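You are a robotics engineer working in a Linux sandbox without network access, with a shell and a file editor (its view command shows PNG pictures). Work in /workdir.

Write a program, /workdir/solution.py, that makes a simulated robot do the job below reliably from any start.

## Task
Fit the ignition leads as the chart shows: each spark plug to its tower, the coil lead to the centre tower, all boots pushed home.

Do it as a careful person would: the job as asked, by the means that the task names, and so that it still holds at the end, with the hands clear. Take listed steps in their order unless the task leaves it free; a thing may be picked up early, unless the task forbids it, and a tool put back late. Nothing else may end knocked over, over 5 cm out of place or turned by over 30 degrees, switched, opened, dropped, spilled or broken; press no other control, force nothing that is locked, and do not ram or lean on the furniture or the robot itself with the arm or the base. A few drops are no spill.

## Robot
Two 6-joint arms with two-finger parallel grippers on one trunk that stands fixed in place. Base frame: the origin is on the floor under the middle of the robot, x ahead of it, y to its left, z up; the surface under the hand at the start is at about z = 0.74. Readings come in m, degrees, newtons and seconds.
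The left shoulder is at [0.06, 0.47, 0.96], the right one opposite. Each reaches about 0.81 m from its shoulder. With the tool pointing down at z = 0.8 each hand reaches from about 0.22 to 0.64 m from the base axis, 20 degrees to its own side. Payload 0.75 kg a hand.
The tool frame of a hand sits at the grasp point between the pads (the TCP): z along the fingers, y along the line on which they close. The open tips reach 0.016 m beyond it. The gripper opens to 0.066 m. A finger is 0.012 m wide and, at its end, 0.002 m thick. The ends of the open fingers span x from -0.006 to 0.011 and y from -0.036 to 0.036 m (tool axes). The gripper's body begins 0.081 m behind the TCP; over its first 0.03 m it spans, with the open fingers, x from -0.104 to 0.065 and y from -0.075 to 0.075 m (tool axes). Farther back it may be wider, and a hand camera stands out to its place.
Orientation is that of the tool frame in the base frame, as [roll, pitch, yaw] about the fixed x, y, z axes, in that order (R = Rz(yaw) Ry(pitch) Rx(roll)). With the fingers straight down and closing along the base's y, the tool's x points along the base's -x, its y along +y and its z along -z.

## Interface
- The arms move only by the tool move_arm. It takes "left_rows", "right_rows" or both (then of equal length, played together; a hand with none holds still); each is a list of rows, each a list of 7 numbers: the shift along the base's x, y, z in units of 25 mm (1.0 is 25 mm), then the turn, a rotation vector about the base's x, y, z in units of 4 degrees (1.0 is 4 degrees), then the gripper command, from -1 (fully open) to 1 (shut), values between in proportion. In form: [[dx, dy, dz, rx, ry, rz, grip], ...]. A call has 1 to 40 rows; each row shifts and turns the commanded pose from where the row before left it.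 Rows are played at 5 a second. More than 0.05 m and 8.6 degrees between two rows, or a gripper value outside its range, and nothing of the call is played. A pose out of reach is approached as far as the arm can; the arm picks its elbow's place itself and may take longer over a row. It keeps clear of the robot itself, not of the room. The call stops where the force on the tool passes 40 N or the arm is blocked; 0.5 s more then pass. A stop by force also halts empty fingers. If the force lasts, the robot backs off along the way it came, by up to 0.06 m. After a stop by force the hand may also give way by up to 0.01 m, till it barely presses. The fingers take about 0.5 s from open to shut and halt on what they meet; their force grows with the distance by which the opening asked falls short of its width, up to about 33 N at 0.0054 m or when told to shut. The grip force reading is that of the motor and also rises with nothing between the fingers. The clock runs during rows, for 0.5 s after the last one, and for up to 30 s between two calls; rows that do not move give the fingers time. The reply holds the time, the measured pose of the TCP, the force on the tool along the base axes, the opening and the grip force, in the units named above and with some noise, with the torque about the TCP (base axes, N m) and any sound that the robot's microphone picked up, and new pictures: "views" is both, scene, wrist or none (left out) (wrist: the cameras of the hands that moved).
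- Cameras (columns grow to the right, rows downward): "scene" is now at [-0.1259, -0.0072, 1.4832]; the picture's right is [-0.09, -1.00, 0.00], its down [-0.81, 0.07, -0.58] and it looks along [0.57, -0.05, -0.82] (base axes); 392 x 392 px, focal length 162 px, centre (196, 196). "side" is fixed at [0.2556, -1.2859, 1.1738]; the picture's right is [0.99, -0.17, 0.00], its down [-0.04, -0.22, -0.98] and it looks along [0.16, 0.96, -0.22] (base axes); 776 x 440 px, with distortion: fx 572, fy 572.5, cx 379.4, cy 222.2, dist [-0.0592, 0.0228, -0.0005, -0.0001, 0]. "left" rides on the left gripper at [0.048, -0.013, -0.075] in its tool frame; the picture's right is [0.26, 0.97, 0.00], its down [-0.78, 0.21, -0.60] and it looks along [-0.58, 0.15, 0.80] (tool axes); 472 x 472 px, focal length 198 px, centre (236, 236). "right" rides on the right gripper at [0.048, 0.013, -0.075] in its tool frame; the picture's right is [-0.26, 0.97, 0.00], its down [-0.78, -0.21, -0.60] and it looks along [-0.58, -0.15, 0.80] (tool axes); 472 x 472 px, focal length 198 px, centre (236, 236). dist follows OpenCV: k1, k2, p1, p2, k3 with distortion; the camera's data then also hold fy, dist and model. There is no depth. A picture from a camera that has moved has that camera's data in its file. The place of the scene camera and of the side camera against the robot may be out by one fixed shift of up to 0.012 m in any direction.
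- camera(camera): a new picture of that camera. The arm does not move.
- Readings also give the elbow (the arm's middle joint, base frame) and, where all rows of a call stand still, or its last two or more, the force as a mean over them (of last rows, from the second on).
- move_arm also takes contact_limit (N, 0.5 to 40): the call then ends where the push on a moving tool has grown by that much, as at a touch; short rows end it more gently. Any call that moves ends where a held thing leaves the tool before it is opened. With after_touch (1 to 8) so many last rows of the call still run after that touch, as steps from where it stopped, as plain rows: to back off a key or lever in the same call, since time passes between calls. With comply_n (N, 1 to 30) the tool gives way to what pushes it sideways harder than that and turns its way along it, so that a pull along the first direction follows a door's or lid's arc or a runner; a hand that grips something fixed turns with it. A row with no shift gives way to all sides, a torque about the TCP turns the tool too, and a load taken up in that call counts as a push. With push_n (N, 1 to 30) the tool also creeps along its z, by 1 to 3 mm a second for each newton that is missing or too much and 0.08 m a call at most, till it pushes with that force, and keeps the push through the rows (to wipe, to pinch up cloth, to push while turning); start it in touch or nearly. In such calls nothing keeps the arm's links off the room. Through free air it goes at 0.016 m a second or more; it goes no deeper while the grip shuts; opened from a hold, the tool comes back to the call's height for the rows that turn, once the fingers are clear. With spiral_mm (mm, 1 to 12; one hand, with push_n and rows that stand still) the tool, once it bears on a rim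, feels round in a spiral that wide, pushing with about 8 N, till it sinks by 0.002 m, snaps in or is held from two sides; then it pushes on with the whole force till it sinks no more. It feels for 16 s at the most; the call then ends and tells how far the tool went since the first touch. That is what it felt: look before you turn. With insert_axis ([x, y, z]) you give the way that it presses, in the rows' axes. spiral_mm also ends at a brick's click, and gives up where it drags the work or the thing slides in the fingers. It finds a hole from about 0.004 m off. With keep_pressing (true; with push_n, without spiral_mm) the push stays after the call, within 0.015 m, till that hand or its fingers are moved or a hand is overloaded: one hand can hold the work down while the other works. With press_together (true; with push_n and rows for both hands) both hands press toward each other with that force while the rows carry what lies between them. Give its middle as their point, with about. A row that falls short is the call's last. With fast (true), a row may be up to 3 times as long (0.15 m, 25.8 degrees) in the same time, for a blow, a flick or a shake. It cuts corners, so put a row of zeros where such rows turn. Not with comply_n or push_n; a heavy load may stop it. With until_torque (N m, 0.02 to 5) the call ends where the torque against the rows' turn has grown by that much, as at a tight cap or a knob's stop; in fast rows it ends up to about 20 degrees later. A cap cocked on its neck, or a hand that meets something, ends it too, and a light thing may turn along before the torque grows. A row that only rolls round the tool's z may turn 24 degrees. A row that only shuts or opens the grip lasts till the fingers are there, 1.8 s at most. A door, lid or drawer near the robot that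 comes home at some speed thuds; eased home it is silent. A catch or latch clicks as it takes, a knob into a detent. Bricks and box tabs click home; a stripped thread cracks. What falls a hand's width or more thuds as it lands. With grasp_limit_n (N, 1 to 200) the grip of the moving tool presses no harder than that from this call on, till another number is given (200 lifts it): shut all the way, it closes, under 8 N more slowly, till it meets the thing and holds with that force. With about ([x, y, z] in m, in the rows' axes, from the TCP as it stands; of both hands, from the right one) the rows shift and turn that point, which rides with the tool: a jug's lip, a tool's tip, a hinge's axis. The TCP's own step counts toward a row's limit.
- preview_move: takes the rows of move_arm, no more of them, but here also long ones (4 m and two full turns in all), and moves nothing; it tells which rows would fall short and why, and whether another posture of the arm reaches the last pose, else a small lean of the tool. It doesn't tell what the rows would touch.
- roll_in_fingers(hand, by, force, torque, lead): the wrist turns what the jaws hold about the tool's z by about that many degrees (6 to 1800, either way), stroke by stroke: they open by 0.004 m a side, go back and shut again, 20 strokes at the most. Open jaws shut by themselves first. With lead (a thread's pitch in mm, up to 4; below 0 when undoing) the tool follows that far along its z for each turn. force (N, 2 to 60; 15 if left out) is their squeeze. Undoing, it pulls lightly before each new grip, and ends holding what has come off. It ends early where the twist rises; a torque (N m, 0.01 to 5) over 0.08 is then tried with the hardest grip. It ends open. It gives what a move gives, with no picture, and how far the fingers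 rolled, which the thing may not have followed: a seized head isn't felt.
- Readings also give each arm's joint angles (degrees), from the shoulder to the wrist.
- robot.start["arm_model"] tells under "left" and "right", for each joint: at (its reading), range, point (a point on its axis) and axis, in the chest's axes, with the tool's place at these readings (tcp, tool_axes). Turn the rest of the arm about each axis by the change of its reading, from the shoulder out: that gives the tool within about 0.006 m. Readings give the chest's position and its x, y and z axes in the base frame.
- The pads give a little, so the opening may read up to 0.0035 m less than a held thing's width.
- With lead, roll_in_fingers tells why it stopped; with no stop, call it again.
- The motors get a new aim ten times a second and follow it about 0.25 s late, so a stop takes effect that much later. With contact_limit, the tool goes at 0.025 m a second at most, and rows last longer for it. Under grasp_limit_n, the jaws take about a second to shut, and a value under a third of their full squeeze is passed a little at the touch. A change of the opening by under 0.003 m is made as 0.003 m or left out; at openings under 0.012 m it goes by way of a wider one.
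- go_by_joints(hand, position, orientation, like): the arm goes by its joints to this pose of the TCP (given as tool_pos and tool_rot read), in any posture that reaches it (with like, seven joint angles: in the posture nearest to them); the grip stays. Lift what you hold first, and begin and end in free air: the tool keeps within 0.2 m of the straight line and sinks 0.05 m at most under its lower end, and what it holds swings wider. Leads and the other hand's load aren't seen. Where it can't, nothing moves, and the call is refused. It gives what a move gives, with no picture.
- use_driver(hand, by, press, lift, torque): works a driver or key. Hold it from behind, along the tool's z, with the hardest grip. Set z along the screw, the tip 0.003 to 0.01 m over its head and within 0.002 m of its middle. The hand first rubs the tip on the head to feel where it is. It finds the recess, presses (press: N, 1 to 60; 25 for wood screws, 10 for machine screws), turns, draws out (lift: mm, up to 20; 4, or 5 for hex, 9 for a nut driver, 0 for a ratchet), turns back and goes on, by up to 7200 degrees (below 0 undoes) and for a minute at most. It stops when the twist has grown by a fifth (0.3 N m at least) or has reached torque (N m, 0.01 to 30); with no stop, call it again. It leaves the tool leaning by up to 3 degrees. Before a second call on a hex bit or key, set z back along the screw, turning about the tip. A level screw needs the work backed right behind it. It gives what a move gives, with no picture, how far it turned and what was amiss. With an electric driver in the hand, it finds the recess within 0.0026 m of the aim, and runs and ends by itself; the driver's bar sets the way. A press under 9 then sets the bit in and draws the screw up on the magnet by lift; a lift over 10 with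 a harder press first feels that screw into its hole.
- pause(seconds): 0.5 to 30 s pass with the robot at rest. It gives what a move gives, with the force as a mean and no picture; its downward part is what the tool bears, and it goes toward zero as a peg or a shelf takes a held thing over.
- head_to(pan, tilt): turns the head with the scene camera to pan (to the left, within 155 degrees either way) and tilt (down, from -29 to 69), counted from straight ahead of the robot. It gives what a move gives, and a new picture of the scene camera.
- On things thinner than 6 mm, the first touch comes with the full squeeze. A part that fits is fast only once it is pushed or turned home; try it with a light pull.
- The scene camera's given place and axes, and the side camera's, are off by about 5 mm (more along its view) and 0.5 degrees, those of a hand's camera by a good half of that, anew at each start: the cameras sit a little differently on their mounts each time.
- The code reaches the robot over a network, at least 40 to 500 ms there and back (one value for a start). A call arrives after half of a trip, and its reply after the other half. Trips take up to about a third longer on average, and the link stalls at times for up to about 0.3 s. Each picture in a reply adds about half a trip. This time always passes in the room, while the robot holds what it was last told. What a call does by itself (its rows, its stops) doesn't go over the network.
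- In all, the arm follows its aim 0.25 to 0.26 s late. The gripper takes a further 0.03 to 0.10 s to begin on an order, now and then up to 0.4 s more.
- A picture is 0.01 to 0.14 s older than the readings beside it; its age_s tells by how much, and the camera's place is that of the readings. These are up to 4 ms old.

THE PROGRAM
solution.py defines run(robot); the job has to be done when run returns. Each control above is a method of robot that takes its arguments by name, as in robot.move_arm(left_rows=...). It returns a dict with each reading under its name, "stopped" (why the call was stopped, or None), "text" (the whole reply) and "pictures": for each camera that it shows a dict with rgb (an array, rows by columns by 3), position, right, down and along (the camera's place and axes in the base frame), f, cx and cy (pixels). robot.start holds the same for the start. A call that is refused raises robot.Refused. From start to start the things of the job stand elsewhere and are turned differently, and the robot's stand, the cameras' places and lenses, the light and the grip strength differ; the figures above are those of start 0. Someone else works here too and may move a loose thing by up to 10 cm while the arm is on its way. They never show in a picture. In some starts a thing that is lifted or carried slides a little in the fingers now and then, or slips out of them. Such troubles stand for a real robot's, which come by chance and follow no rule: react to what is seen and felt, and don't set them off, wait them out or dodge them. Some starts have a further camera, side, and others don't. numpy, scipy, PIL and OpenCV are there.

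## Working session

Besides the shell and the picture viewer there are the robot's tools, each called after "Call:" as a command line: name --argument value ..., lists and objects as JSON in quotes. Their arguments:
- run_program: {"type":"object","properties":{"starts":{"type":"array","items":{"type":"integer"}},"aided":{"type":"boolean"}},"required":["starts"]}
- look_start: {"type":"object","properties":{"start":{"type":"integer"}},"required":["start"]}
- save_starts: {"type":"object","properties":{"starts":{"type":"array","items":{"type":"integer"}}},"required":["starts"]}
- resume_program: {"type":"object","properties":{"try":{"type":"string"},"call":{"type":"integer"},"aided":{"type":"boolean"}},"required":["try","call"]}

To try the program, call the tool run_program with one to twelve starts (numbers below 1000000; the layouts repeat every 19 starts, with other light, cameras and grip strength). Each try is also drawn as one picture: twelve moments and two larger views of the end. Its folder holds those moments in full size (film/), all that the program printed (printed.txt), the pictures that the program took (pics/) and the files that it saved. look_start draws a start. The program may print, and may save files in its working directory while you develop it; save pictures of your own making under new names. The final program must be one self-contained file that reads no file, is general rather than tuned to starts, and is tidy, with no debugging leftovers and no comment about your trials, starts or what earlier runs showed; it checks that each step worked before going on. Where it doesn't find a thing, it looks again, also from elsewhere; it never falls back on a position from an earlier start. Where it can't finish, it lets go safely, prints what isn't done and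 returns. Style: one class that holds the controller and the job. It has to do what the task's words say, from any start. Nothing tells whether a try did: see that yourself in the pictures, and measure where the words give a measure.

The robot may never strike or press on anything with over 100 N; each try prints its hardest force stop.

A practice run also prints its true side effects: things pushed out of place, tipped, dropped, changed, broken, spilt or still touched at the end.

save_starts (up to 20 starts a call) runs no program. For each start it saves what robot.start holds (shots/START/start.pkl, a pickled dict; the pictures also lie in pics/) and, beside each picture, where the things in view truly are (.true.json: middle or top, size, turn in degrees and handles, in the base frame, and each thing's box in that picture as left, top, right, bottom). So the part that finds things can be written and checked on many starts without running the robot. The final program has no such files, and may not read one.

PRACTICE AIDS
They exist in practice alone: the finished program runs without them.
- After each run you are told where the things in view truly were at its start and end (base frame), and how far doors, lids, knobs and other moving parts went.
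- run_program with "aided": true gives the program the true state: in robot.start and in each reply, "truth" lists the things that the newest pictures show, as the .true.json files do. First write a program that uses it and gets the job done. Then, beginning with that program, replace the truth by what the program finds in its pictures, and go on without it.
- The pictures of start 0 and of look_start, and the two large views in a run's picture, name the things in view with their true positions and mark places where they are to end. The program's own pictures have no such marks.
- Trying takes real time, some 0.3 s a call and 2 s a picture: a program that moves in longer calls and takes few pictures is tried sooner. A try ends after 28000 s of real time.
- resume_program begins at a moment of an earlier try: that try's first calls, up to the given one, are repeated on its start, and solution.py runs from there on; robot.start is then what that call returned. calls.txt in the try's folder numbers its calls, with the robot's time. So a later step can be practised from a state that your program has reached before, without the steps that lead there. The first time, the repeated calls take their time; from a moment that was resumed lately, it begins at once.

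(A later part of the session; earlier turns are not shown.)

```bash
cd /workdir && cat src/m_motion.py
```

```text
class Setback(Exception):
    """A step did not work as it should."""


class Stopped(Setback):
    """A move ended at a touch."""


class LeadFitter:
    """The controller of both arms, and the job."""

    def __init__(self, robot):
        self.robot = robot
        self.reading = robot.start
        self.arms = {hand: self.make_arm(hand) for hand in HANDS}
        self.table = 0.74
        self.snapped = False
        self.lay_at = {}

    # ------------------------------------------------------------------------------------------- moving

    def make_arm(self, hand):
        model, chest = self.reading["arm_model"][hand], np.array(self.reading["chest position"])
        arm = Record(
            axes=unit(np.array(model["axis"])[JOINTS]), points=np.array(model["point"])[JOINTS] + chest,
            rest=np.radians(model["at"])[JOINTS], ranges=np.radians(np.array(model["range"])[JOINTS] + [2, -2]),
            tool=(np.array(model["tcp"]) + chest, Rotation.from_matrix(np.transpose(model["tool_axes"])).as_matrix()),
            side=SIDE[hand], errors=np.zeros(12), white=np.float32(128), grip=-1.0, way=np.zeros(6), bias=np.zeros(6),
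            held=None, way_out=[], failed=[])
        arm.limits, arm.q = arm.ranges, self.read_joints(hand, arm)
        arm.goal, arm.command = arm.q.copy(), forward(arm, arm.q)[:2]
        return arm

    def read_joints(self, hand, arm):
        """The joint readings, sharpened by the finer reading of the tool's place."""
        q = np.radians(self.reading[hand + "_joint angles"])[JOINTS]
        place, _, jacobian, _ = forward(arm, q)
        linear = jacobian[:3]
        gain = linear.T @ np.linalg.inv(linear @ linear.T + 0.02 * np.eye(3))
        return q + gain @ (self.reading[hand + "_tool_pos"] - place)

    def note(self, reply):
        self.reading = reply
        self.snapped |= "snap" in reply["text"]
        for hand, arm in self.arms.items():
            arm.q = self.read_joints(hand, arm)
        return reply

    def pose(self, hand):
        """The tool's true place and orientation."""
        arm = self.arms[hand]
        return forward(arm, arm.q + arm.errors[:6])[:2]

    def opening(self, hand):
        return self.reading[hand + "_opening"]

    def solve(self, hand, pose, near=None):
        """The joint readings at which the tool truly has a pose, or None."""
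        arm = self.arms[hand]
        q = inverse(arm, pose, (arm.q if near is None else near) + arm.errors[:6])
        return None if q is None else q - arm.errors[:6]

    def joint_path(self, hand, poses, step):
        """Joint readings along straight lines through poses, row by row."""
        last, q, path = self.pose(hand), self.arms[hand].q, []
        for pose in poses:
            span = max(norm(pose[0] - last[0]) / step, norm(spin_between(last[1], pose[1])) / np.radians(6))
            count = max(1, int(np.ceil(span)))
            for k in range(1, count + 1):
                q = self.solve(hand, between(last, pose, k / count), q)
                if q is None:
                    raise Setback(f"the {hand} hand cannot reach {np.round(pose[0], 2)}")
                path.append(q)
            last = pose
        return path

    def play(self, commands, **options):
        """Sends joint commands, a list for each hand that moves, as rows."""
        count = max(map(len, commands.values()))
        rows = {hand: [] for hand in commands}
        for k in range(count):
            ends = {hand: forward(self.arms[hand], qs[min(k, len(qs) - 1)])[:2] for hand, qs in commands.items()}
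            steps = {hand: np.r_[(end[0] - self.arms[hand].command[0]) / 0.025,
                                 np.degrees(spin_between(self.arms[hand].command[1], end[1])) / 4]
                     for hand, end in ends.items()}
            parts = int(max(max(norm(step[:3]), norm(step[3:])) for step in steps.values()) / 1.98) + 1
            for hand, step in steps.items():
                rows[hand] += [[*map(float, step / parts), self.arms[hand].grip]] * parts
                self.arms[hand].command = ends[hand]
        total = len(next(iter(rows.values())))
        for first in range(0, total, 40):
            self.note(self.robot.move_arm(**{hand + "_rows": part[first:first + 40] for hand, part in rows.items()},
                                          **options))
            if self.reading["stopped"] or "out of reach" in self.reading["text"]:
                for hand in rows:
                    arm = self.arms[hand]
                    arm.command, arm.goal = forward(arm, arm.q)[:2], arm.q.copy()
                    arm.way = np.zeros(6)
                raise Stopped(self.reading["stopped"] or "a hand fell short of its aim")

    def follow(self, paths, learn=True, **options):
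        """Runs along joint paths, with each command leading its joint by the friction that holds it back."""
        commands = {}
        for hand, path in paths.items():
            arm, last, commands[hand] = self.arms[hand], self.arms[hand].q, []
            for q in path:
                moved = np.abs(q - last) > np.radians(0.04)
                arm.way = np.where(moved, np.sign(q - last), arm.way)
                last = np.where(moved, q, last)
                commands[hand].append(q + arm.bias + arm.way * JOINT_PLAY)
            arm.goal = path[-1]
        self.play(commands, **options)
        for hand in paths if learn else ():
            arm = self.arms[hand]
            arm.bias += np.clip(arm.goal - arm.q, -0.02, 0.02)

    def move(self, step=0.03, learn=True, gently=False, **routes):
        """Takes each named hand through its list of true poses; gently, only as far as a touch."""
        paths = {hand: self.joint_path(hand, poses, step) for hand, poses in routes.items()}
        self.follow(paths, learn, **({"contact_limit": 16} if gently else {}))

    def lean(self, hand, pose, force=np.zeros(3)):
        """Commands a pose, and on top of it the give of the joints under a push with a force."""
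        arm = self.arms[hand]
        arm.goal = self.joint_path(hand, [pose], 0.03)[-1]
        give = forward(arm, arm.q)[2][:3].T @ force / JOINT_STIFFNESS
        self.play({hand: [arm.goal + arm.bias + arm.way * JOINT_PLAY + give]})

    def travel(self, **routes):
        """Takes each named hand out from where it is, across over everything, and through its list of true poses."""
        for hand, poses in routes.items():
            arm = self.arms[hand]
            leaving, arm.way_out = arm.way_out or [self.pose(hand)], []
            start, end = (within_reach(arm, raised(pose, self.table + TRAVEL_HEIGHT)) for pose in (leaving[-1], poses[0]))
            postures = [q for pose in (start, end) for q in [posture(arm, pose)] if q is not None] or [arm.q]
            halfway = (start[0] + end[0]) / 2, forward(arm, np.mean(postures, 0))[1]
            routes[hand] = [*(within_reach(arm, pose) for pose in (*leaving, start, halfway, end)), *poses]
        self.move(step=0.04, **routes)

    def withdraw(self, *hands):
        """Takes the named hands up and to their own sides, clear of the work."""
        self.travel(**{hand: [(np.array([0.28, 0.33 * SIDE[hand], self.table + TRAVEL_HEIGHT]), leaning(-15 * SIDE[hand], 0))]
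                       for hand in hands})

    def set_fingers(self, **openings):
        """Opens each named hand to a width; zero shuts it with the whole force."""
        for hand, width in openings.items():
            self.arms[hand].grip = float(np.clip(1 - 2 * width / FULL_OPENING, -1, 1))
        self.stand_still(openings, rows=2)

    def stand_still(self, hands, rows=1, **options):
        still = {hand + "_rows": [[0.0] * 6 + [self.arms[hand].grip]] * rows for hand in hands}
        self.note(self.robot.move_arm(**still, **options))

    # ------------------------------------------------------------------------------------------ looking

    def look(self, *hands):
        """Pictures from the cameras of the named hands at rest, with their true poses."""
        self.stand_still(hands, views="wrist")
        views = []
        for hand in hands:
            picture = self.reading["pictures"][hand]
            axes = Rotation.from_matrix(np.column_stack([picture["right"], picture["down"], picture["along"]]))
            views.append(Record(hand=hand, q=self.arms[hand].q, opening=self.opening(hand), rgb=picture["rgb"],
                                f=picture["f"], centre=np.array([picture["cx"], picture["cy"]]) - 0.5, features=None,
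                                postures={name: arm.q for name, arm in self.arms.items()},
                                read_place=np.array(picture["position"]), read_axes=axes.as_matrix()))
            self.place_view(views[-1])
        return views

    def place_view(self, view):
        arm = self.arms[view.hand]
        view.place, view.axes = camera_pose(arm, view, arm.errors)
        view.tool = forward(arm, view.q + arm.errors[:6])[:2]
        solids = {hand: arm_solids(own, view.postures[hand] + own.errors[:6]) for hand, own in self.arms.items()}
        view.free = clear_of_fingers(view) * clear_of(view, solids[OTHER[view.hand]] + solids[view.hand][:1])
        view.evidence = {}
        view.colour = view.rgb.astype(np.float32) / arm.white

    def calibrate(self, views):
        """Finds the errors of the joint readings and camera mounts that make the views agree, and the table's height."""
        for view in views:
            view.features = view.features or find_features(view)
        spread = np.tile(np.r_[[0.05] * 6, [0.003] * 3, [0.005] * 3], 2)
        errors = np.concatenate([self.arms[hand].errors for hand in HANDS])
        for tolerance, scales in ((12, (12, 4, 1.5)), (0.8, (0.4,)))[int(errors.any()):]:
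            pairs = [(i, j, *match_features(views[i], views[j], tolerance))
                     for i, j in combinations(range(len(views)), 2)]
            pairs = [pair for pair in pairs if len(pair[2]) >= 8]
            if len(pairs) < len(views):
                raise Setback("the pictures have too little in common to calibrate the arms")
            first, second = (np.concatenate([np.full(len(pair[2]), pair[k]) for pair in pairs]) for k in (0, 1))
            lines_a, lines_b = (np.concatenate([pair[k] for pair in pairs]) for k in (2, 3))

            def matched_rays(trial):
                poses = [camera_pose(self.arms[v.hand], v, trial.reshape(2, 12)[HANDS.index(v.hand)]) for v in views]
                places, axes = map(np.array, zip(*poses))
                return (places[first], np.einsum("nij,nj->ni", axes[first], lines_a),
                        places[second], np.einsum("nij,nj->ni", axes[second], lines_b))

            def misses(trial, scale):
                start_a, along_a, start_b, along_b = matched_rays(trial)
                pixels = epipolar_errors(start_b - start_a, along_a, along_b) * views[0].f
                return np.r_[np.sign(pixels) * np.sqrt(np.log1p((pixels / scale) ** 2)), trial / spread]

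            for scale in scales:
                errors = least_squares(misses, errors, x_scale=spread, args=(scale,), max_nfev=12, ftol=1e-5).x
            for arm, own in zip(self.arms.values(), errors.reshape(2, 12)):
                arm.errors, arm.limits = own, np.clip(arm.ranges + own[:6, None], arm.ranges[:, :1], arm.ranges[:, 1:])
            for view in views:
                self.place_view(view)
        start_a, along_a, start_b, along_b = matched_rays(errors)
        points, apart, reach = meeting_points(start_a, along_a, start_b, along_b)
        sure = (apart < 0.0006) & (reach > 0.05) & (reach < 0.45) & ((along_a * along_b).sum(1) < 0.97)
        heights = points[sure & (np.abs(points[:, 2] - self.table) < 0.03), 2]
        for width in (0.01, 0.003, 0.0015, 0.001, 0.001, 0.001):
            self.table = np.average(heights, weights=np.exp(-0.5 * ((heights - self.table) / width) ** 2) + 1e-12)
        return points[sure]

    def balance_colours(self, views):
        """Takes the bench top as each camera's neutral grey."""
        bench = box_points((0.29, -0.45, self.table), (0.46, 0.45, self.table + 0.005), 0.01)
        for hand, arm in self.arms.items():
            shades = [sample(view.rgb, pixels)[sample(view.free, pixels) > 0.99]
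                      for view in views if view.hand == hand for pixels in [project(view, bench)]]
            arm.white = np.median(np.concatenate(shades), 0).astype(np.float32)
        for view in views:
            self.place_view(view)

    def look_from(self, stations):
        """Pictures from both hands at stations: x, y, height over the bench, heading, tilt and roll for each hand."""
        views = []
        for station in stations:
            self.move(step=0.04, **{hand: [(np.array([x, y, self.table + height]), leaning(*lean))]
                                    for hand, (x, y, height, *lean) in zip(HANDS, station)})
            views += self.look(*HANDS)
        return views
```

```bash
cd /workdir && cat src/n_job.py
```

```text
    def survey(self):
        """Calibrates the arms, finds the plugs and towers, and reads from the chart which belong together."""
        views = self.look_from(TOUR)
        self.calibrate(views)
        self.balance_colours(views)
        views += self.look_from(CLOSE_UP)
        bench_points = self.calibrate(views)
        cap, ways = find_cap(views), read_chart(views)
        row = cap and find_plug_row(views, cap)
        if not row or ways is None:
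            raise Setback("the cap, the plugs or the chart are not seen")
        plugs = fit_parts(views, [part_at("plug", tip, row.axis) for tip in row.tips], (0.004, 0.003, 0.002, 0.001),
                          belief=lambda plug, *_: [(plug.axis[2] - row.axis[2]) / 0.0005])
        self.rig = model_rig(plugs, cap, self.table, bench_points)
        ring = (cap.ring - cap.centre) @ frame_along(-cap.axis)[:, 1:]
        jobs = {(0, 0): Record(name="the coil lead", sockets={"red": part_at("tower", cap.centre, cap.axis)})}
        for number, (plug, way) in enumerate(zip(plugs, ways), 1):
            tower = part_at("tower", cap.ring[(ring @ way).argmax()], cap.axis)
            jobs[tuple(way)] = Record(name=f"the lead of plug {number}", sockets={"red": tower, "black": plug})
        self.jobs = [jobs[way] for way in TOWER_ORDER]
        for job in self.jobs:
            job.boots = {}

    def take_stock(self):
        """Looks over the bench for the loose boots, and traces the cables between all boots."""
        self.withdraw(*HANDS)
        self.set_fingers(left=FULL_OPENING, right=FULL_OPENING)
        self.views, ends = self.look_from(OVERVIEW), {}
        low, high = self.rig.head + [-0.3, -0.62, -0.12], self.rig.head + [0.16, 0.5, 0.22]
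        for kind in HAND_FOR:
            seated = [job.boots[kind] for job in self.jobs if kind in job.boots]
            loose = [boot for boot in find_boots(self.views, self.rig, kind, low, high)
                     if clearance(map(boot_solid, seated), core(boot)).min() > 0.003]
            ends[kind] = (seated + loose)[:sum(kind in job.sockets for job in self.jobs)]
        blacks, reds = ends["black"] + [self.rig.coil], ends["red"]
        known = [(k, j) for job in self.jobs for k, black in enumerate(blacks) for j, red in enumerate(reds)
                 if red is job.boots.get("red") and black is (job.boots.get("black") if "black" in job.sockets else self.rig.coil)]
        self.leads = join_ends(self.views, self.rig, blacks, reds, known)

    # ----------------------------------------------------------------------------------------- planning

    def obstacles(self, lead, socket=None):
        """Everything that a hand should keep clear of while it works on a lead, or pushes it onto a socket."""
        points = self.rig.skin
        if socket:
            points = points[clearance([rod(socket.tip + 0.01 * socket.axis, socket.tip - 0.035 * socket.axis, 0.01)],
                                      points) > 0]
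        return [obstacle(points, 0, 10), obstacle(self.rig.stand_skin, 0.018, 10),
                *(lead_obstacles(other) for other in self.leads if other is not lead)]

    def front(self, margin=0.07):
        """How near the robot a hand or a lead must be to rise past the leads that are fitted."""
        arcs = [lead.course[:, 0].min() for lead in self.leads if is_fitted(lead)]
        return max(min(arcs) - margin, 0.245) if arcs else 1.0

    def plan_push(self, lead, held, socket):
        return cheapest(self.arms[HAND_FOR[held.kind]], pushes_of(self.rig, held, socket), self.obstacles(lead, socket))

    def plan_fitting_grasp(self, lead, kind, socket):
        """The best grasp of a lead's boot from which it can be pushed onto a socket; None if there is none."""
        pushes = {slant: self.plan_push(lead, held_at(kind, slant), socket) for slant in range(50, 76, 5)}
        slant_costs = {slant: push.cost + abs(slant - 57) / 50 for slant, push in pushes.items() if push}
        arm, front = self.arms[HAND_FOR[kind]], 1.0 if from_coil(lead) else self.front()
        grasps = grasps_of(self.rig, arm, lead.ends[kind], slant_costs, (0, -12, 12), outward(lead, kind), front)
        return cheapest(arm, grasps, self.obstacles(lead))

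    def plan_dragging_grasp(self, lead, kind):
        """The best grasp of a lead's boot, or of the cable near it, for moving it; None if there is none."""
        course, boot = lead.course[::1 if kind == "black" else -1], lead.ends[kind]
        parts = [(0, boot)] + [(2.5 + k / 6, part_at("cable", course[k], course[k - 1] - course[k + 1]))
                               for k in range(3, 25, 3)]
        grasps = (grasp for cost, part in parts for grasp in grasps_of(
            self.rig, self.arms[HAND_FOR[kind]], part, {slant: cost + abs(slant - 75) / 60 for slant in (35, 55, 75, 95, 120)},
            (0, -20, 20, -40, 40, 180, 145, -145), outward(lead, kind), self.front()))
        return cheapest(self.arms[HAND_FOR[kind]], grasps, self.obstacles(lead))

    # ----------------------------------------------------------------------------------------- handling

    def pick(self, grasps):
        """Takes hold with each named hand, after a last look whether the boot is still where it was seen."""
        self.travel(**{hand: grasp.poses[:1:-1] for hand, grasp in grasps.items()})
        parts = {hand: grasp.part for hand, grasp in grasps.items()}
        for hand, grasp in grasps.items():
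            self.arms[hand].way_out = grasp.poses[2:]
            self.arms[hand].failed.append(grasp.poses[0])
        for view in self.look(*grasps):
            part = parts[view.hand]
            if part.kind != "cable":
                near = fit_parts([view], [part], (0.005, 0.003, 0.002), spread=(0.002, 4))[0]
                if near.found < 0.4 and near.seen > 20:
                    raise Setback(f"a {part.kind} boot is no longer where it was seen")
                parts[view.hand] = near
        self.set_fingers(**{hand: grasp.opening for hand, grasp in grasps.items()})
        poses = {hand: grasp_pose(self.rig, parts[hand], grasp)[0] for hand, grasp in grasps.items()}
        for distance in (0.028, 0.014, 0):
            self.move(step=0.01, learn=distance > 0, gently=distance < 0.02,
                      **{hand: [backed(pose, distance)] for hand, pose in poses.items()})
        self.set_fingers(**dict.fromkeys(grasps, 0))
        for hand, part in parts.items():
            self.arms[hand].held = in_tool(part, self.pose(hand))
        self.check_holds()

    def holds(self, hand):
        held = self.arms[hand].held
        return held is not None and radius(held) * 0.9 - 0.001 < self.opening(hand) < 2 * radius(held) + 0.003

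    def check_holds(self):
        for hand, arm in self.arms.items():
            if arm.held and not self.holds(hand):
                raise Setback(f"the {hand} hand has no good hold of its {arm.held.kind} part")

    def carry(self, step=0.03, learn=True, **routes):
        """Moves hands that hold something, and checks that they still do."""
        self.move(step=step, learn=learn, **routes)
        self.check_holds()

    def held_part(self, hand):
        return in_room(self.arms[hand].held, self.pose(hand))

    def release(self, *hands, front=1.0):
        """Lets go, and backs off along the fingers; the way on leads toward the robot as far as front."""
        self.set_fingers(**{hand: 2 * radius(self.arms[hand].held) + 0.007 for hand in hands})
        for hand in hands:
            self.arms[hand].held, self.arms[hand].way_out = None, way_out(self.rig, self.pose(hand), front)[2:]
        self.move(step=0.015, **{hand: [within_reach(self.arms[hand], self.arms[hand].way_out[0])] for hand in hands})

    def set_down(self, *hands):
        """Lowers the held parts till they lie on the bench or on what is there, and lets go."""
        for hand in hands:
            (place, R), part = self.pose(hand), self.held_part(hand)
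            gap = min(part.tip[2], rear(part)[2]) - radius(part) - self.table - 0.002
            with suppress(Stopped):
                self.move(step=0.015, learn=False, gently=True, **{hand: [raised((place - gap * Z, R), self.table + 0.018)]})
        self.release(*hands, front=self.front())

    def drag(self, lead, kind, grasp, spot):
        """Moves one end of a lead over the bench, till its boot lies at a spot."""
        hand, way, behind = HAND_FOR[kind], outward(lead, kind), norm(grasp.part.tip - lead.ends[kind].tip)
        self.pick({hand: grasp})
        height = self.table + 0.045 + behind / 3
        start = raised(backed(self.pose(hand), 0.02), height)
        end = tool_for(self.arms[hand].held, spot + (SHAPES[kind][1, 0] / 2 - behind) * way, way)
        across = np.array([end[0][0], start[0][1], start[0][2]]), between(start, end, 0.5)[1]
        self.carry(step=0.02, **{hand: [start, across, raised(end, height)]})
        self.set_down(hand)

    def span(self):
        """The way from the rear of the held red boot to that of the black one."""
        return rear(self.held_part("left")) - rear(self.held_part("right"))

    def tug(self):
        """Draws the held boots apart till the cable holds them back, as it must if they are of one lead."""
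        starts, across, first = {hand: self.pose(hand) for hand in HANDS}, unit(self.span()), norm(self.span())
        for span in np.r_[np.arange(LEAD_LENGTH - 0.015, LEAD_LENGTH + 0.03, 0.005)]:
            self.carry(step=0.02, learn=False, **{hand: [(place + SIDE[hand] * (span - first) / 2 * across, R)]
                                                  for hand, (place, R) in starts.items()})
            if span - norm(self.span()) > 0.009 and span > first + 0.008:
                return
        raise Setback("the two boots are not of one lead")

    def stretched(self, centre):
        """The poses of both hands when they hold a lead across, a little slack."""
        return {hand: tool_for(arm.held, centre + arm.side * (LEAD_LENGTH / 2 - 0.015 + SHAPES[arm.held.kind][-1, 0]) * Y,
                               arm.side * Y) for hand, arm in self.arms.items()}

    def lift_lead(self):
        """Lifts a lead by both boots, and raises it past the plugs and past the leads that are fitted."""
        low = self.table + 0.05
        self.carry(step=0.02, **{hand: [raised(backed(self.pose(hand), 0.025), low)] for hand in HANDS})
        self.tug()
        centre = rear(self.held_part("right")) + self.span() / 2
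        front = min(self.front(0.035), centre[0], self.rig.head[0] - 0.11)
        stages = [self.stretched(np.array(place)) for place in (
            (front, centre[1], low), (front, centre[1], low + 0.08), (front, self.rig.centre, self.table + 0.24))]
        self.carry(**{hand: [stage[hand] for stage in stages] for hand in HANDS})

    def depth(self, hand, socket):
        """How far the held boot's mouth is past the tip of a plug or tower."""
        return (socket.tip - self.held_part(hand).tip) @ socket.axis

    def sight(self, hand, widely=False):
        """Finds anew how a hand holds its boot; the red one is squat, so the left hand's camera must see it as well."""
        arm = self.arms[hand]
        arm.held.width = self.opening(hand) + 0.001
        search = (np.arange(-2, 3) * 0.006, (-15, 0, 15)) if widely else ()
        seen = refit_held(self.look(*{hand, "left"}), self.pose(hand), arm.held, *search)
        arm.held = seen if seen.found > 0.25 else arm.held

    def press(self, hand, socket, aim, roll):
        """Presses the held boot along a socket, harder where it sticks, till it has snapped on and goes no farther.

        Once it is part of the way on, the boot itself shows where the socket is. Tells whether it has come so far.
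        """
        arm, force, self.snapped, threaded = self.arms[hand], 0.0, False, False
        home, depth = HOME_DEPTH[arm.held.kind], self.depth(hand, socket)
        with suppress(Stopped):
            while not self.snapped and depth < home + 0.005 and force <= (MOST_PUSH if threaded else 6):
                self.lean(hand, pushing_pose(arm.held, aim, depth + 0.003, roll), -force * socket.axis)
                if self.depth(hand, socket) < depth + 0.0012 and not self.snapped:
                    force += 3
                    if depth > home / 4:
                        self.sight(hand)
                        aim = through(socket, self.held_part(hand))
                        threaded = norm(aim.tip - socket.tip) < 0.005
                depth = self.depth(hand, socket)
            for force in (18, 21, 24) if self.snapped else ():
                self.lean(hand, pushing_pose(arm.held, aim, self.depth(hand, socket) + 0.003, roll), -force * socket.axis)
        arm.way = np.zeros(6)
        self.lean(hand, self.pose(hand))
        return threaded

    def grip_from_behind(self, hand, socket, roll):
        """Lets go of a boot that is part of the way on, and takes it by its tapered end, where it cannot slide."""
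        arm, depth = self.arms[hand], self.depth(hand, socket)
        behind = part_at(arm.held.kind, PAD + SHAPES[arm.held.kind][-1, 0] * arm.held.axis, arm.held.axis)
        self.set_fingers(**{hand: 2 * radius(behind) + 0.005})
        for short in (0.008, 0.004, 0):
            self.move(step=0.01, **{hand: [pushing_pose(behind, socket, depth - short, roll)]})
        arm.held = behind
        self.set_fingers(**{hand: 0})

    def push_home(self, job, kind, roll):
        """Pushes the held boot onto its socket till it snaps; where it meets the rim, it aims a little aside."""
        hand, socket = HAND_FOR[kind], job.sockets[kind]
        arm = self.arms[hand]
        for aside in AIMS:
            self.sight(hand, widely=True)
            aim = part_at(socket.kind, socket.tip + frame_along(-socket.axis)[:, 1:] @ aside, socket.axis)
            for depth in (-0.025, -0.017, -0.011, -0.006):
                self.carry(step=0.012, **{hand: [pushing_pose(arm.held, aim, depth, roll)]})
            if self.press(hand, socket, aim, roll) or self.snapped:
                break
            waiting = pushing_pose(arm.held, aim, -0.025, roll)
            self.carry(step=0.01, **{hand: [waiting, raised(waiting, waiting[0][2] + 0.05)]})
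        else:
            raise Setback(f"the {kind} boot of {job.name} does not go on")
        if not self.snapped:
            self.grip_from_behind(hand, socket, roll)
            self.press(hand, socket, socket, roll)
        if self.snapped:
            job.boots[kind] = part_at(kind, socket.tip - HOME_DEPTH[kind] * socket.axis, -socket.axis, fixed=True)
        self.release(hand)

    def watch_cap(self):
        """Takes the empty left hand to where its camera sees from the side what the right one holds over the cap."""
        self.arms["left"].grip = -1.0
        place = np.r_[self.rig.post[:2] + [-0.105, 0.165], self.table + 0.215]
        self.travel(left=[within_reach(self.arms["left"], (place, leaning(-60, 33)))])

    def fit(self, job, lead, grasps):
        """Takes a lead by its loose boots, brings them before their sockets, and pushes them home."""
        self.pick({HAND_FOR[kind]: grasp for kind, grasp in grasps.items()})
        rolls, routes = {}, {}
        for kind in grasps:
            hand, far = HAND_FOR[kind], [socket for other, socket in job.sockets.items() if other != kind]
            self.lay_at[hand] = far[0].tip[1] + 0.36 * SIDE[hand] if far else self.rig.coil.tip[1] + 0.02, outward(lead, kind)
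        for kind in grasps:
            hand = HAND_FOR[kind]
            push = self.plan_push(lead, self.arms[hand].held, job.sockets[kind])
            if not push:
                raise Setback(f"the {kind} boot is held so that it cannot be pushed home")
            rolls[kind], routes[hand] = push.roll, push.poses[:-3:-1]
        if len(grasps) == 2:
            self.lift_lead()
        else:
            start, end = raised(self.pose(hand), self.table + 0.06), routes[hand][0]
            sideways = tool_for(self.arms[hand].held, np.array([0.37, start[0][1] / 2 + end[0][1] / 2, end[0][2]]), Y)
            self.carry(**{hand: [start, sideways]})
        self.carry(**{hand: route[:1] for hand, route in routes.items()})
        if "black" in rolls:
            self.push_home(job, "black", rolls["black"])
        if "red" in rolls:
            self.watch_cap()
            self.push_home(job, "red", rolls["red"])

    # ------------------------------------------------------------------------------------------ the job

    def lay_handy(self, lead, kind, order, most_cost):
        """Moves one end of a lead to where it is easier to take; tells whether there was a grasp for that."""
        grasp = self.plan_dragging_grasp(lead, kind)
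        if not grasp or grasp.cost > most_cost:
            return False
        far = lead.course[-1 if kind == "black" else 0]
        length = 0 if from_coil(lead) else 0.3 if any(end.fixed for end in lead.ends.values()) else LEAD_LENGTH + 0.01
        above = [other for other in order if other is not lead and lies_over(other, lead)]
        below = [other for other in self.leads if other is not lead and not any(other is upper for upper in above)]
        spot = free_spot(self.rig, lead.ends[kind], far[1] + SIDE[HAND_FOR[kind]] * length, above, below)
        self.drag(lead, kind, grasp, spot)
        return True

    def advance(self, job):
        """Does the next thing toward a job: fits a lead, or lays one of its ends handy."""
        loose = top_down([lead for lead in self.leads if not any(end.fixed for end in lead.ends.values())])
        begun = [self.rig.coil] if "black" not in job.sockets else job.boots.values()
        own = [lead for lead in self.leads if any(end is boot for end in lead.ends.values() for boot in begun)]
        for lead in own or loose:
            if len(lead.ends) == 2:
                grasps = {kind: self.plan_fitting_grasp(lead, kind, socket)
                          for kind, socket in job.sockets.items() if kind not in job.boots}
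                costs = {kind: grasp.cost if grasp else MOST_COST + 2 for kind, grasp in grasps.items()}
                for kind in sorted(costs, key=costs.get, reverse=True):
                    if costs[kind] > FAIR_COST and self.lay_handy(lead, kind, loose, costs[kind] - 2):
                        return
                if all(grasps.values()):
                    return self.fit(job, lead, grasps)
        raise Setback(f"nothing that is seen can be taken for {job.name}")

    def put_down(self):
        """Lays what the hands still hold on the bench before the rig."""
        empty = [hand for hand, arm in self.arms.items() if arm.held and not self.holds(hand)]
        if empty:
            self.release(*empty, front=self.front())
            self.withdraw(*empty)
        hands = [hand for hand, arm in self.arms.items() if arm.held]
        if any(self.pose(hand)[0][2] > self.table + 0.085 for hand in hands):
            self.bring_down(hands)
        if hands:
            self.set_down(*hands)

    def bring_down(self, hands):
        """Brings held boots from the air to just over the bench, by the front of the leads that are fitted."""
        lane, low = self.rig.head[0] + self.rig.edge + 0.05, self.table + 0.055
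        front = min(self.front(0.035), lane)
        places = (lane, self.table + 0.24), (front, self.table + 0.2), (front, low), (lane, low)
        if len(hands) == 2:
            stages = [self.stretched(np.array([x, self.rig.centre, z])) for x, z in places]
        else:
            (hand,), (y, way) = hands, self.lay_at[hands[0]]
            stages = [{hand: tool_for(self.arms[hand].held, np.array([x, y, z]), way)} for x, z in places]
        starts = {hand: self.held_part(hand) for hand in hands}
        self.move(step=0.015, **{hand: [(self.pose(hand)[0] - 0.03 * starts[hand].axis, self.pose(hand)[1])] for hand in hands})
        self.move(**{hand: [within_reach(self.arms[hand], stage[hand]) for stage in stages] for hand in hands})

    def run(self):
        self.survey()
        for _ in range(14):
            try:
                self.put_down()
                self.take_stock()
                undone = [job for job in self.jobs if len(job.boots) < len(job.sockets)]
                if not undone:
                    return
                self.advance(undone[0])
            except Setback as setback:
                print(setback)
```

```bash
cd /workdir && cat src/d_parts.py src/e_cables.py
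```

```text
def part_at(kind, tip, axis, fixed=False, width=1.0):
    """A round part: its tip or mouth, the axis that points out of it, and the width to which it is squeezed."""
    return Record(kind=kind, tip=np.asarray(tip, float), axis=unit(axis), fixed=fixed, width=width)


def likeness(kind, colour):
    """How much colours look like a kind of thing, from zero to one."""
    red, green, blue = np.moveaxis(colour, -1, 0)
    strength, hue = (red - blue) / (red + blue + 0.1), (green - blue) / np.maximum(red - blue, 0.05)
    if kind == "red":
        return ramp(strength, 0.15, 0.3) * ramp(hue, 0.22, 0.12)
    if kind == "cable":
        return ramp(strength, 0.14, 0.27) * ramp(hue, 0.2, 0.3)
    if kind == "black":
        return ramp(np.abs(strength), 0.2, 0.12) * ramp(green, 0.65, 0.5)
    return ramp(np.abs(strength), 0.25, 0.15) * ramp(green, 0.6, 0.9)


def surface(part, count=32):
    """Rings of points round a part, from its tip."""
    depths, radii = SHAPES[part.kind].T[..., None]
    around = np.arange(count) * 2 * np.pi / count
    across = np.minimum(radii, part.width / 2) * np.cos(around)
    rings = np.stack(np.broadcast_arrays(-depths, across, radii * np.sin(around)), -1)
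    return rings.reshape(-1, 3) @ frame_along(part.axis).T


def outline(view, part):
    """Points on a part's outline in a view, from its tip, and the outward directions in the picture."""
    points = surface(part)
    pixels = project(view, part.tip + points)
    if np.abs(pixels).max() > 2000:
        return np.zeros((0, 3)), np.zeros((0, 2))
    hull = cv2.convexHull(pixels.astype(np.float32), returnPoints=False)[:, 0]
    hull = np.r_[hull, hull[0]]
    steps = np.diff(pixels[hull], axis=0)
    run = np.r_[0, np.cumsum(norm(steps, axis=1))]
    stations = np.arange(0.5, run[-1], max(2.0, run[-1] / 100))
    edge = np.stack([np.interp(stations, run, column) for column in points[hull].T], -1)
    outward = unit(steps[np.searchsorted(run, stations) - 1] @ [[0, -1], [1, 0]])
    if part.kind == "plug":
        depth = -edge @ part.axis
        sides = (depth > 0.007) & (depth < 0.027)
        edge, outward = edge[sides], outward[sides]
        toward = unit(view.place - part.tip)
        if toward @ part.axis > 0:
            shoulder = -0.006 * part.axis + 0.0032 * unit(toward - (toward @ part.axis) * part.axis)
            forward_way = unit(np.diff(project(view, part.tip + shoulder + np.outer([0, 0.001], part.axis)), axis=0))
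            edge, outward = np.vstack([edge, [shoulder] * 3]), np.vstack([outward, *[forward_way] * 3])
    return edge, outward


def find_edges(view, part, reach):
    """For the free points of a part's outline: the points, outward directions, nearest edges and their strengths."""
    points, outward = outline(view, part)
    pixels = project(view, part.tip + points)
    free = sample(view.free, pixels) > 0.99
    points, outward, pixels = points[free], outward[free], pixels[free]
    reach = np.clip(reach * view.f / norm(part.tip - view.place), 1.5, 14)
    offsets = np.arange(-int(2 * reach) - 4, int(2 * reach) + 5) / 2
    across = pixels[:, None] + offsets[:, None] * outward[:, None]
    colours, visible = sample(view.colour, across), sample(view.free, across)
    like = likeness(part.kind, colours)
    contrast = norm(colours[:, 5:-3] - colours[:, 3:-5], axis=-1) * visible[:, :-8] * visible[:, 8:]
    if part.kind == "plug":
        contrast *= colours[:, 5:-3, 2] < colours[:, 3:-5, 2]
    fitting = like[:, :-8] * (1 - (0.3 if part.kind == "plug" else 0.8) * like[:, 8:])
    offsets = offsets[4:-4]
    best = (np.minimum(contrast, 0.3 + 0.2 * contrast) * fitting * (1 - 0.5 * (offsets / reach) ** 2)).argmax(1)
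    rows = np.arange(len(points))
    near = np.exp(-0.5 * ((offsets - offsets[best, None]) / 0.8) ** 2) * contrast ** 2 + 1e-9
    found = (near * offsets).sum(1) / near.sum(1)
    return points, outward, pixels + found[:, None] * outward, ramp((contrast * fitting)[rows, best], 0.02, 0.1)


def fit_parts(views, parts, reaches, spread=(0.01, 20), belief=None):
    """Shifts and turns parts as one body onto their outlines in the views, searching by the given reaches.

    The spread (in m and degrees) and the belief, a function of the parts that should be zero, hold them where
    the pictures don't. Gives the parts, each with the share of its outline that was found and its number of points.
    """
    first, pivot = parts, np.mean([part.tip - 0.02 * part.axis for part in parts], 0)
    scale, total = np.repeat([spread[0], np.radians(spread[1])], 3), np.zeros(6)

    def moved(change):
        R = spin(change[3:])
        return [part_at(part.kind, pivot + change[:3] + R @ (part.tip - pivot), R @ part.axis, width=part.width)
                for part in first]

    for reach in reaches:
        edges = [(view, k, *find_edges(view, part, reach)) for view in views for k, part in enumerate(parts)]
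        back = spin(total[3:])

        def gaps(change):
            now, R = moved(change), spin(change[3:]) @ back.T
            return [((project(view, now[k].tip + points @ R.T) - found) * outward).sum(1)
                    for view, k, points, outward, found, _ in edges]

        weights = np.concatenate([edge[5] for edge in edges])
        leeway = np.concatenate([np.full(len(edge[5]), 0.4 + 0.15 * reach * edge[0].f / norm(pivot - edge[0].place))
                                 for edge in edges])

        def misses(change):
            gap = np.concatenate(gaps(change)) / leeway
            return np.r_[np.sign(gap) * np.sqrt(weights * np.log1p(gap ** 2)), change / scale,
                         belief(*moved(change)) if belief else []]

        total = least_squares(misses, total, x_scale=scale, max_nfev=6).x
        parts = moved(total)
    for k, part in enumerate(parts):
        hits = np.concatenate([edge[5] * (np.abs(gap) < 1.2) for edge, gap in zip(edges, gaps(total)) if edge[1] == k])
        part.seen, part.found = len(hits), hits.sum() / max(len(hits), 1)
    return parts


def radius(part):
    return SHAPES[part.kind][0, 1]


def rear(boot):
    """Where the cable leaves a boot."""
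    return boot.tip - SHAPES[boot.kind][-1, 0] * boot.axis


def middle(boot):
    return boot.tip - SHAPES[boot.kind][1, 0] / 2 * boot.axis


def core(boot):
    return boot.tip - np.outer(np.linspace(0.003, SHAPES[boot.kind][1, 0], 6), boot.axis)


def boot_solid(boot):
    return rod(boot.tip, rear(boot) + 0.005 * boot.axis, radius(boot))


def evidence(views, rig, kind):
    """Weighed images of how much each pixel looks like a kind of thing, where nothing known looks like it too."""
    for view in views:
        if kind not in view.evidence:
            like = likeness(kind, view.colour)
            if kind == "cable":
                like = 0.4 * like + 0.6 * cv2.GaussianBlur(like, (0, 0), 1.5)
            else:
                like = cv2.morphologyEx(like, cv2.MORPH_CLOSE, disc(9))
            alike = rig.dark + [rig.stand] if kind == "black" else rig.cap
            view.evidence[kind] = weighed(like, view.free * clear_of(view, alike))
    return [view.evidence[kind] for view in views]


def even_directions(count):
    heights = (np.arange(count) + 0.5) / count * 2 - 1
    around = np.arange(count) * np.pi * (3 - np.sqrt(5))
    return np.column_stack([np.sqrt(1 - heights ** 2) * np.cos(around), np.sqrt(1 - heights ** 2) * np.sin(around),
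                            heights])


def find_boots(views, rig, kind, low, high):
    """The boots of a kind within a box, the surest first."""
    step, grid = 0.005, box_points(low, high, 0.005)
    body, cable = (agreement(views, evidence(views, rig, name), grid, doubt=0.3) for name in (kind, "cable"))
    seeds = (ndimage.uniform_filter(body, 2) > 0.6) & (ndimage.maximum_filter(cable, 21) > 0.5)
    seeds = grid[seeds][np.argsort(-body[seeds])[:20000]]
    seeds = seeds[clearance([rig.bench, rig.stand] + rig.dark + rig.cap, seeds) > 0.005]
    axes, straight, length = even_directions(200).astype(np.float32), *SHAPES[kind][1:, 0]

    def along(volume, *depths):
        shifts = np.subtract(straight / 2, depths)[:, None, None, None] * axes
        cells = np.clip(np.round((seeds[:, None] + shifts - low) / step).astype(np.int32), 0, np.array(body.shape) - 1)
        return volume[cells[..., 0], cells[..., 1], cells[..., 2]].mean(0)

    cable = ndimage.maximum_filter(cable, 2)
    score = (along(body, 0.004, straight / 2, straight, length - 0.005) - 0.15 * np.abs(axes[:, 2])
             + 0.7 * along(cable, length + 0.006, length + 0.016) - 0.5 * along(body, -0.008, length + 0.01))
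    guesses, boots = [], []
    while len(seeds) and score.max() > 0.8 and len(guesses) < 16:
        seed, axis = np.unravel_index(score.argmax(), score.shape)
        guess = part_at(kind, seeds[seed] + straight / 2 * axes[axis], axes[axis])
        guesses.append(refit(views, rig, guess, (0.008, 0.005, 0.003, 0.002)))
        score[norm(seeds - seeds[seed], axis=1) < 0.012] = 0
        if guesses[-1].sureness > 0.7:
            score[clearance([boot_solid(guesses[-1])], seeds) < 0.003] = 0
    for boot in sorted(guesses, key=lambda boot: -boot.sureness):
        if boot.sureness > 0.5 and clearance(map(boot_solid, boots), core(boot)).min() > 0.003:
            boots.append(boot)
    return boots


def refit(views, rig, guess, reaches):
    """A boot fitted from a guess, with how surely its outline, its colour and the cable behind it bear it out."""
    boot = fit_parts(views, [guess], reaches)[0]
    body = agreement(views, evidence(views, rig, boot.kind), core(boot), doubt=0.2).mean()
    cable = agreement(views, evidence(views, rig, "cable"), rear(boot) - np.outer([0.005, 0.01], boot.axis), doubt=0.2)
    boot.sureness = float(min(boot.found, body, cable.mean() + 0.3))
    return boot


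def refit_held(views, tool, held, slides=(0,), swings=(0,)):
    """A boot between the pads, in the tool's frame, fitted to pictures; it may have slid along or swung in them."""
    place, R = tool
    views = [Record(**{**vars(view), "place": (view.place - place) @ R, "axes": R.T @ view.axes,
                       "free": clear_of_fingers(view)}) for view in views]
    grip = held.tip + ((PAD - held.tip) @ held.axis) * held.axis

    def belief(boot):
        return [boot.tip[1] / 0.0003, boot.axis[1] / 0.01, np.cross(grip - boot.tip, boot.axis)[1] / 0.001]

    boots = []
    for slide, swing in product(slides, swings):
        axis = turn(Y, swing) @ held.axis
        guess = part_at(held.kind, grip + ((held.tip - grip) @ held.axis + slide) * axis, axis, width=held.width)
        boots.append(fit_parts(views, [guess], (0.005, 0.003, 0.002), (0.002, 4), belief)[0])
    return max(boots, key=lambda boot: boot.found - 3 * norm(boot.tip - held.tip))


def first_in_cells(points, size, most):
    """The numbers of the first points that fall in cells of a size, up to so many."""
    return np.sort(np.unique(np.round(points / size).astype(int) @ [1, 1000, 1000000], return_index=True)[1])[:most]


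def trace(views, rig, end, taken):
    """The likeliest courses of the cable from an end, step by step as far as the middle of a plug lead.

    Other cables run through the points that are taken. Each course has its last direction and its cost over the best.
    """
    images, taken = evidence(views, rig, "cable"), cKDTree(np.vstack([np.zeros((1, 3)), *taken]))
    bends, stages = np.vstack([np.zeros(3), 0.17 * even_directions(14), 0.45 * even_directions(14)]), []
    courses, ways, scores = rear(end)[None, None], -end.axis[None], np.zeros(1)
    for _ in range(25):
        onward = unit(ways[:, None] + bends)
        points = courses[:, -1, None] + LEAD_LENGTH / 50 * onward
        gains = (np.log(0.1 + agreement(views, images, points, doubt=0.3, guess=0.3))
                 - 2.5 * ((onward - ways[:, None]) ** 2).sum(-1) - 2 * (clearance([rig.bench], points) < 0.001)
                 - 0.4 * ramp(taken.query(points, distance_upper_bound=0.008)[0], 0.007, 0.004))
        points, totals = points.reshape(-1, 3), (scores[:, None] + gains).ravel()
        order = np.argsort(-totals)
        kept = order[np.union1d(first_in_cells(points[order], 0.003, 250), first_in_cells(points[order], 0.012, 150))]
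        courses = np.concatenate([courses[kept // len(bends)], points[kept, None]], 1)
        ways, scores = onward.reshape(-1, 3)[kept], totals[kept]
        stages.append(Record(courses=courses, ways=ways, costs=scores[0] - scores))
    return stages


def meet(first, second):
    """The best course that runs out along one trace and back along another, and its cost."""
    gaps = second.courses[:, -1] - first.courses[:, -1, None]
    along = (gaps * first.ways[:, None]).sum(-1)
    costs = (first.costs[:, None] + second.costs + 5 * (1 + first.ways @ second.ways.T)
             + ((gaps ** 2).sum(-1) - along ** 2) / 0.005 ** 2 + (along / 0.01) ** 2)
    i, j = np.unravel_index(costs.argmin(), costs.shape)
    return np.vstack([first.courses[i], second.courses[j, -2::-1]]), costs[i, j]


def join_ends(views, rig, blacks, reds, known):
    """The leads, each with its cable's course from black to red, and those of its two ends that are seen.

    The numbers of the ends that are known to be of one lead are given in pairs.
    """
    leads = []
    for _ in range(2):
        from_black, from_red = (
            [trace(views, rig, end, [lead.course for lead in leads if lead.ends.get(kind) is not end]) for end in ends]
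            for kind, ends in (("black", blacks), ("red", reds)))
        costs, courses = np.full((len(blacks), len(reds) + len(blacks)), 40.0), {}
        for k, j in product(range(len(blacks)), range(len(reds))):
            steps = round(50 * COIL_LEAD_LENGTH / LEAD_LENGTH) if blacks[k].kind == "coil" else 50
            courses[k, j], costs[k, j] = meet(from_black[k][steps // 2 - 1], from_red[j][(steps - 1) // 2])
            costs[k, j] = -1000 if (k, j) in known else costs[k, j]
        partners = linear_sum_assignment(costs)[1]
        leads = [Record(ends={"black": blacks[k], "red": reds[j]}, course=courses[k, j], doubt=costs[k, j]) if j < len(reds)
                 else Record(ends={"black": blacks[k]}, course=from_black[k][-1].courses[0], doubt=40)
                 for k, j in enumerate(partners)]
        leads += [Record(ends={"red": red}, course=from_red[j][-1].courses[0, ::-1], doubt=40)
                  for j, red in enumerate(reds) if j not in partners]
    return leads


def spine(lead):
    """Points along a lead's cable and boots."""
    return np.vstack([lead.course] + [core(end) for end in lead.ends.values()])


def lies_over(upper, lower):
    gaps = spine(upper)[:, None] - spine(lower)
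    rises = gaps[norm(gaps[..., :2], axis=-1) < 0.008, 2]
    return len(rises) > 0 and rises.mean() > 0.002


def top_down(leads):
    """The leads in the order in which they can be lifted off; of those that are free, the farthest comes first."""
    order, left = [], list(range(len(leads)))
    over = np.array([[lies_over(upper, lower) for lower in leads] for upper in leads])
    while left:
        order.append(min(left, key=lambda k: over[left, k].sum() - leads[k].course[:, 0].mean()))
        left.remove(order[-1])
    return [leads[k] for k in order]
```

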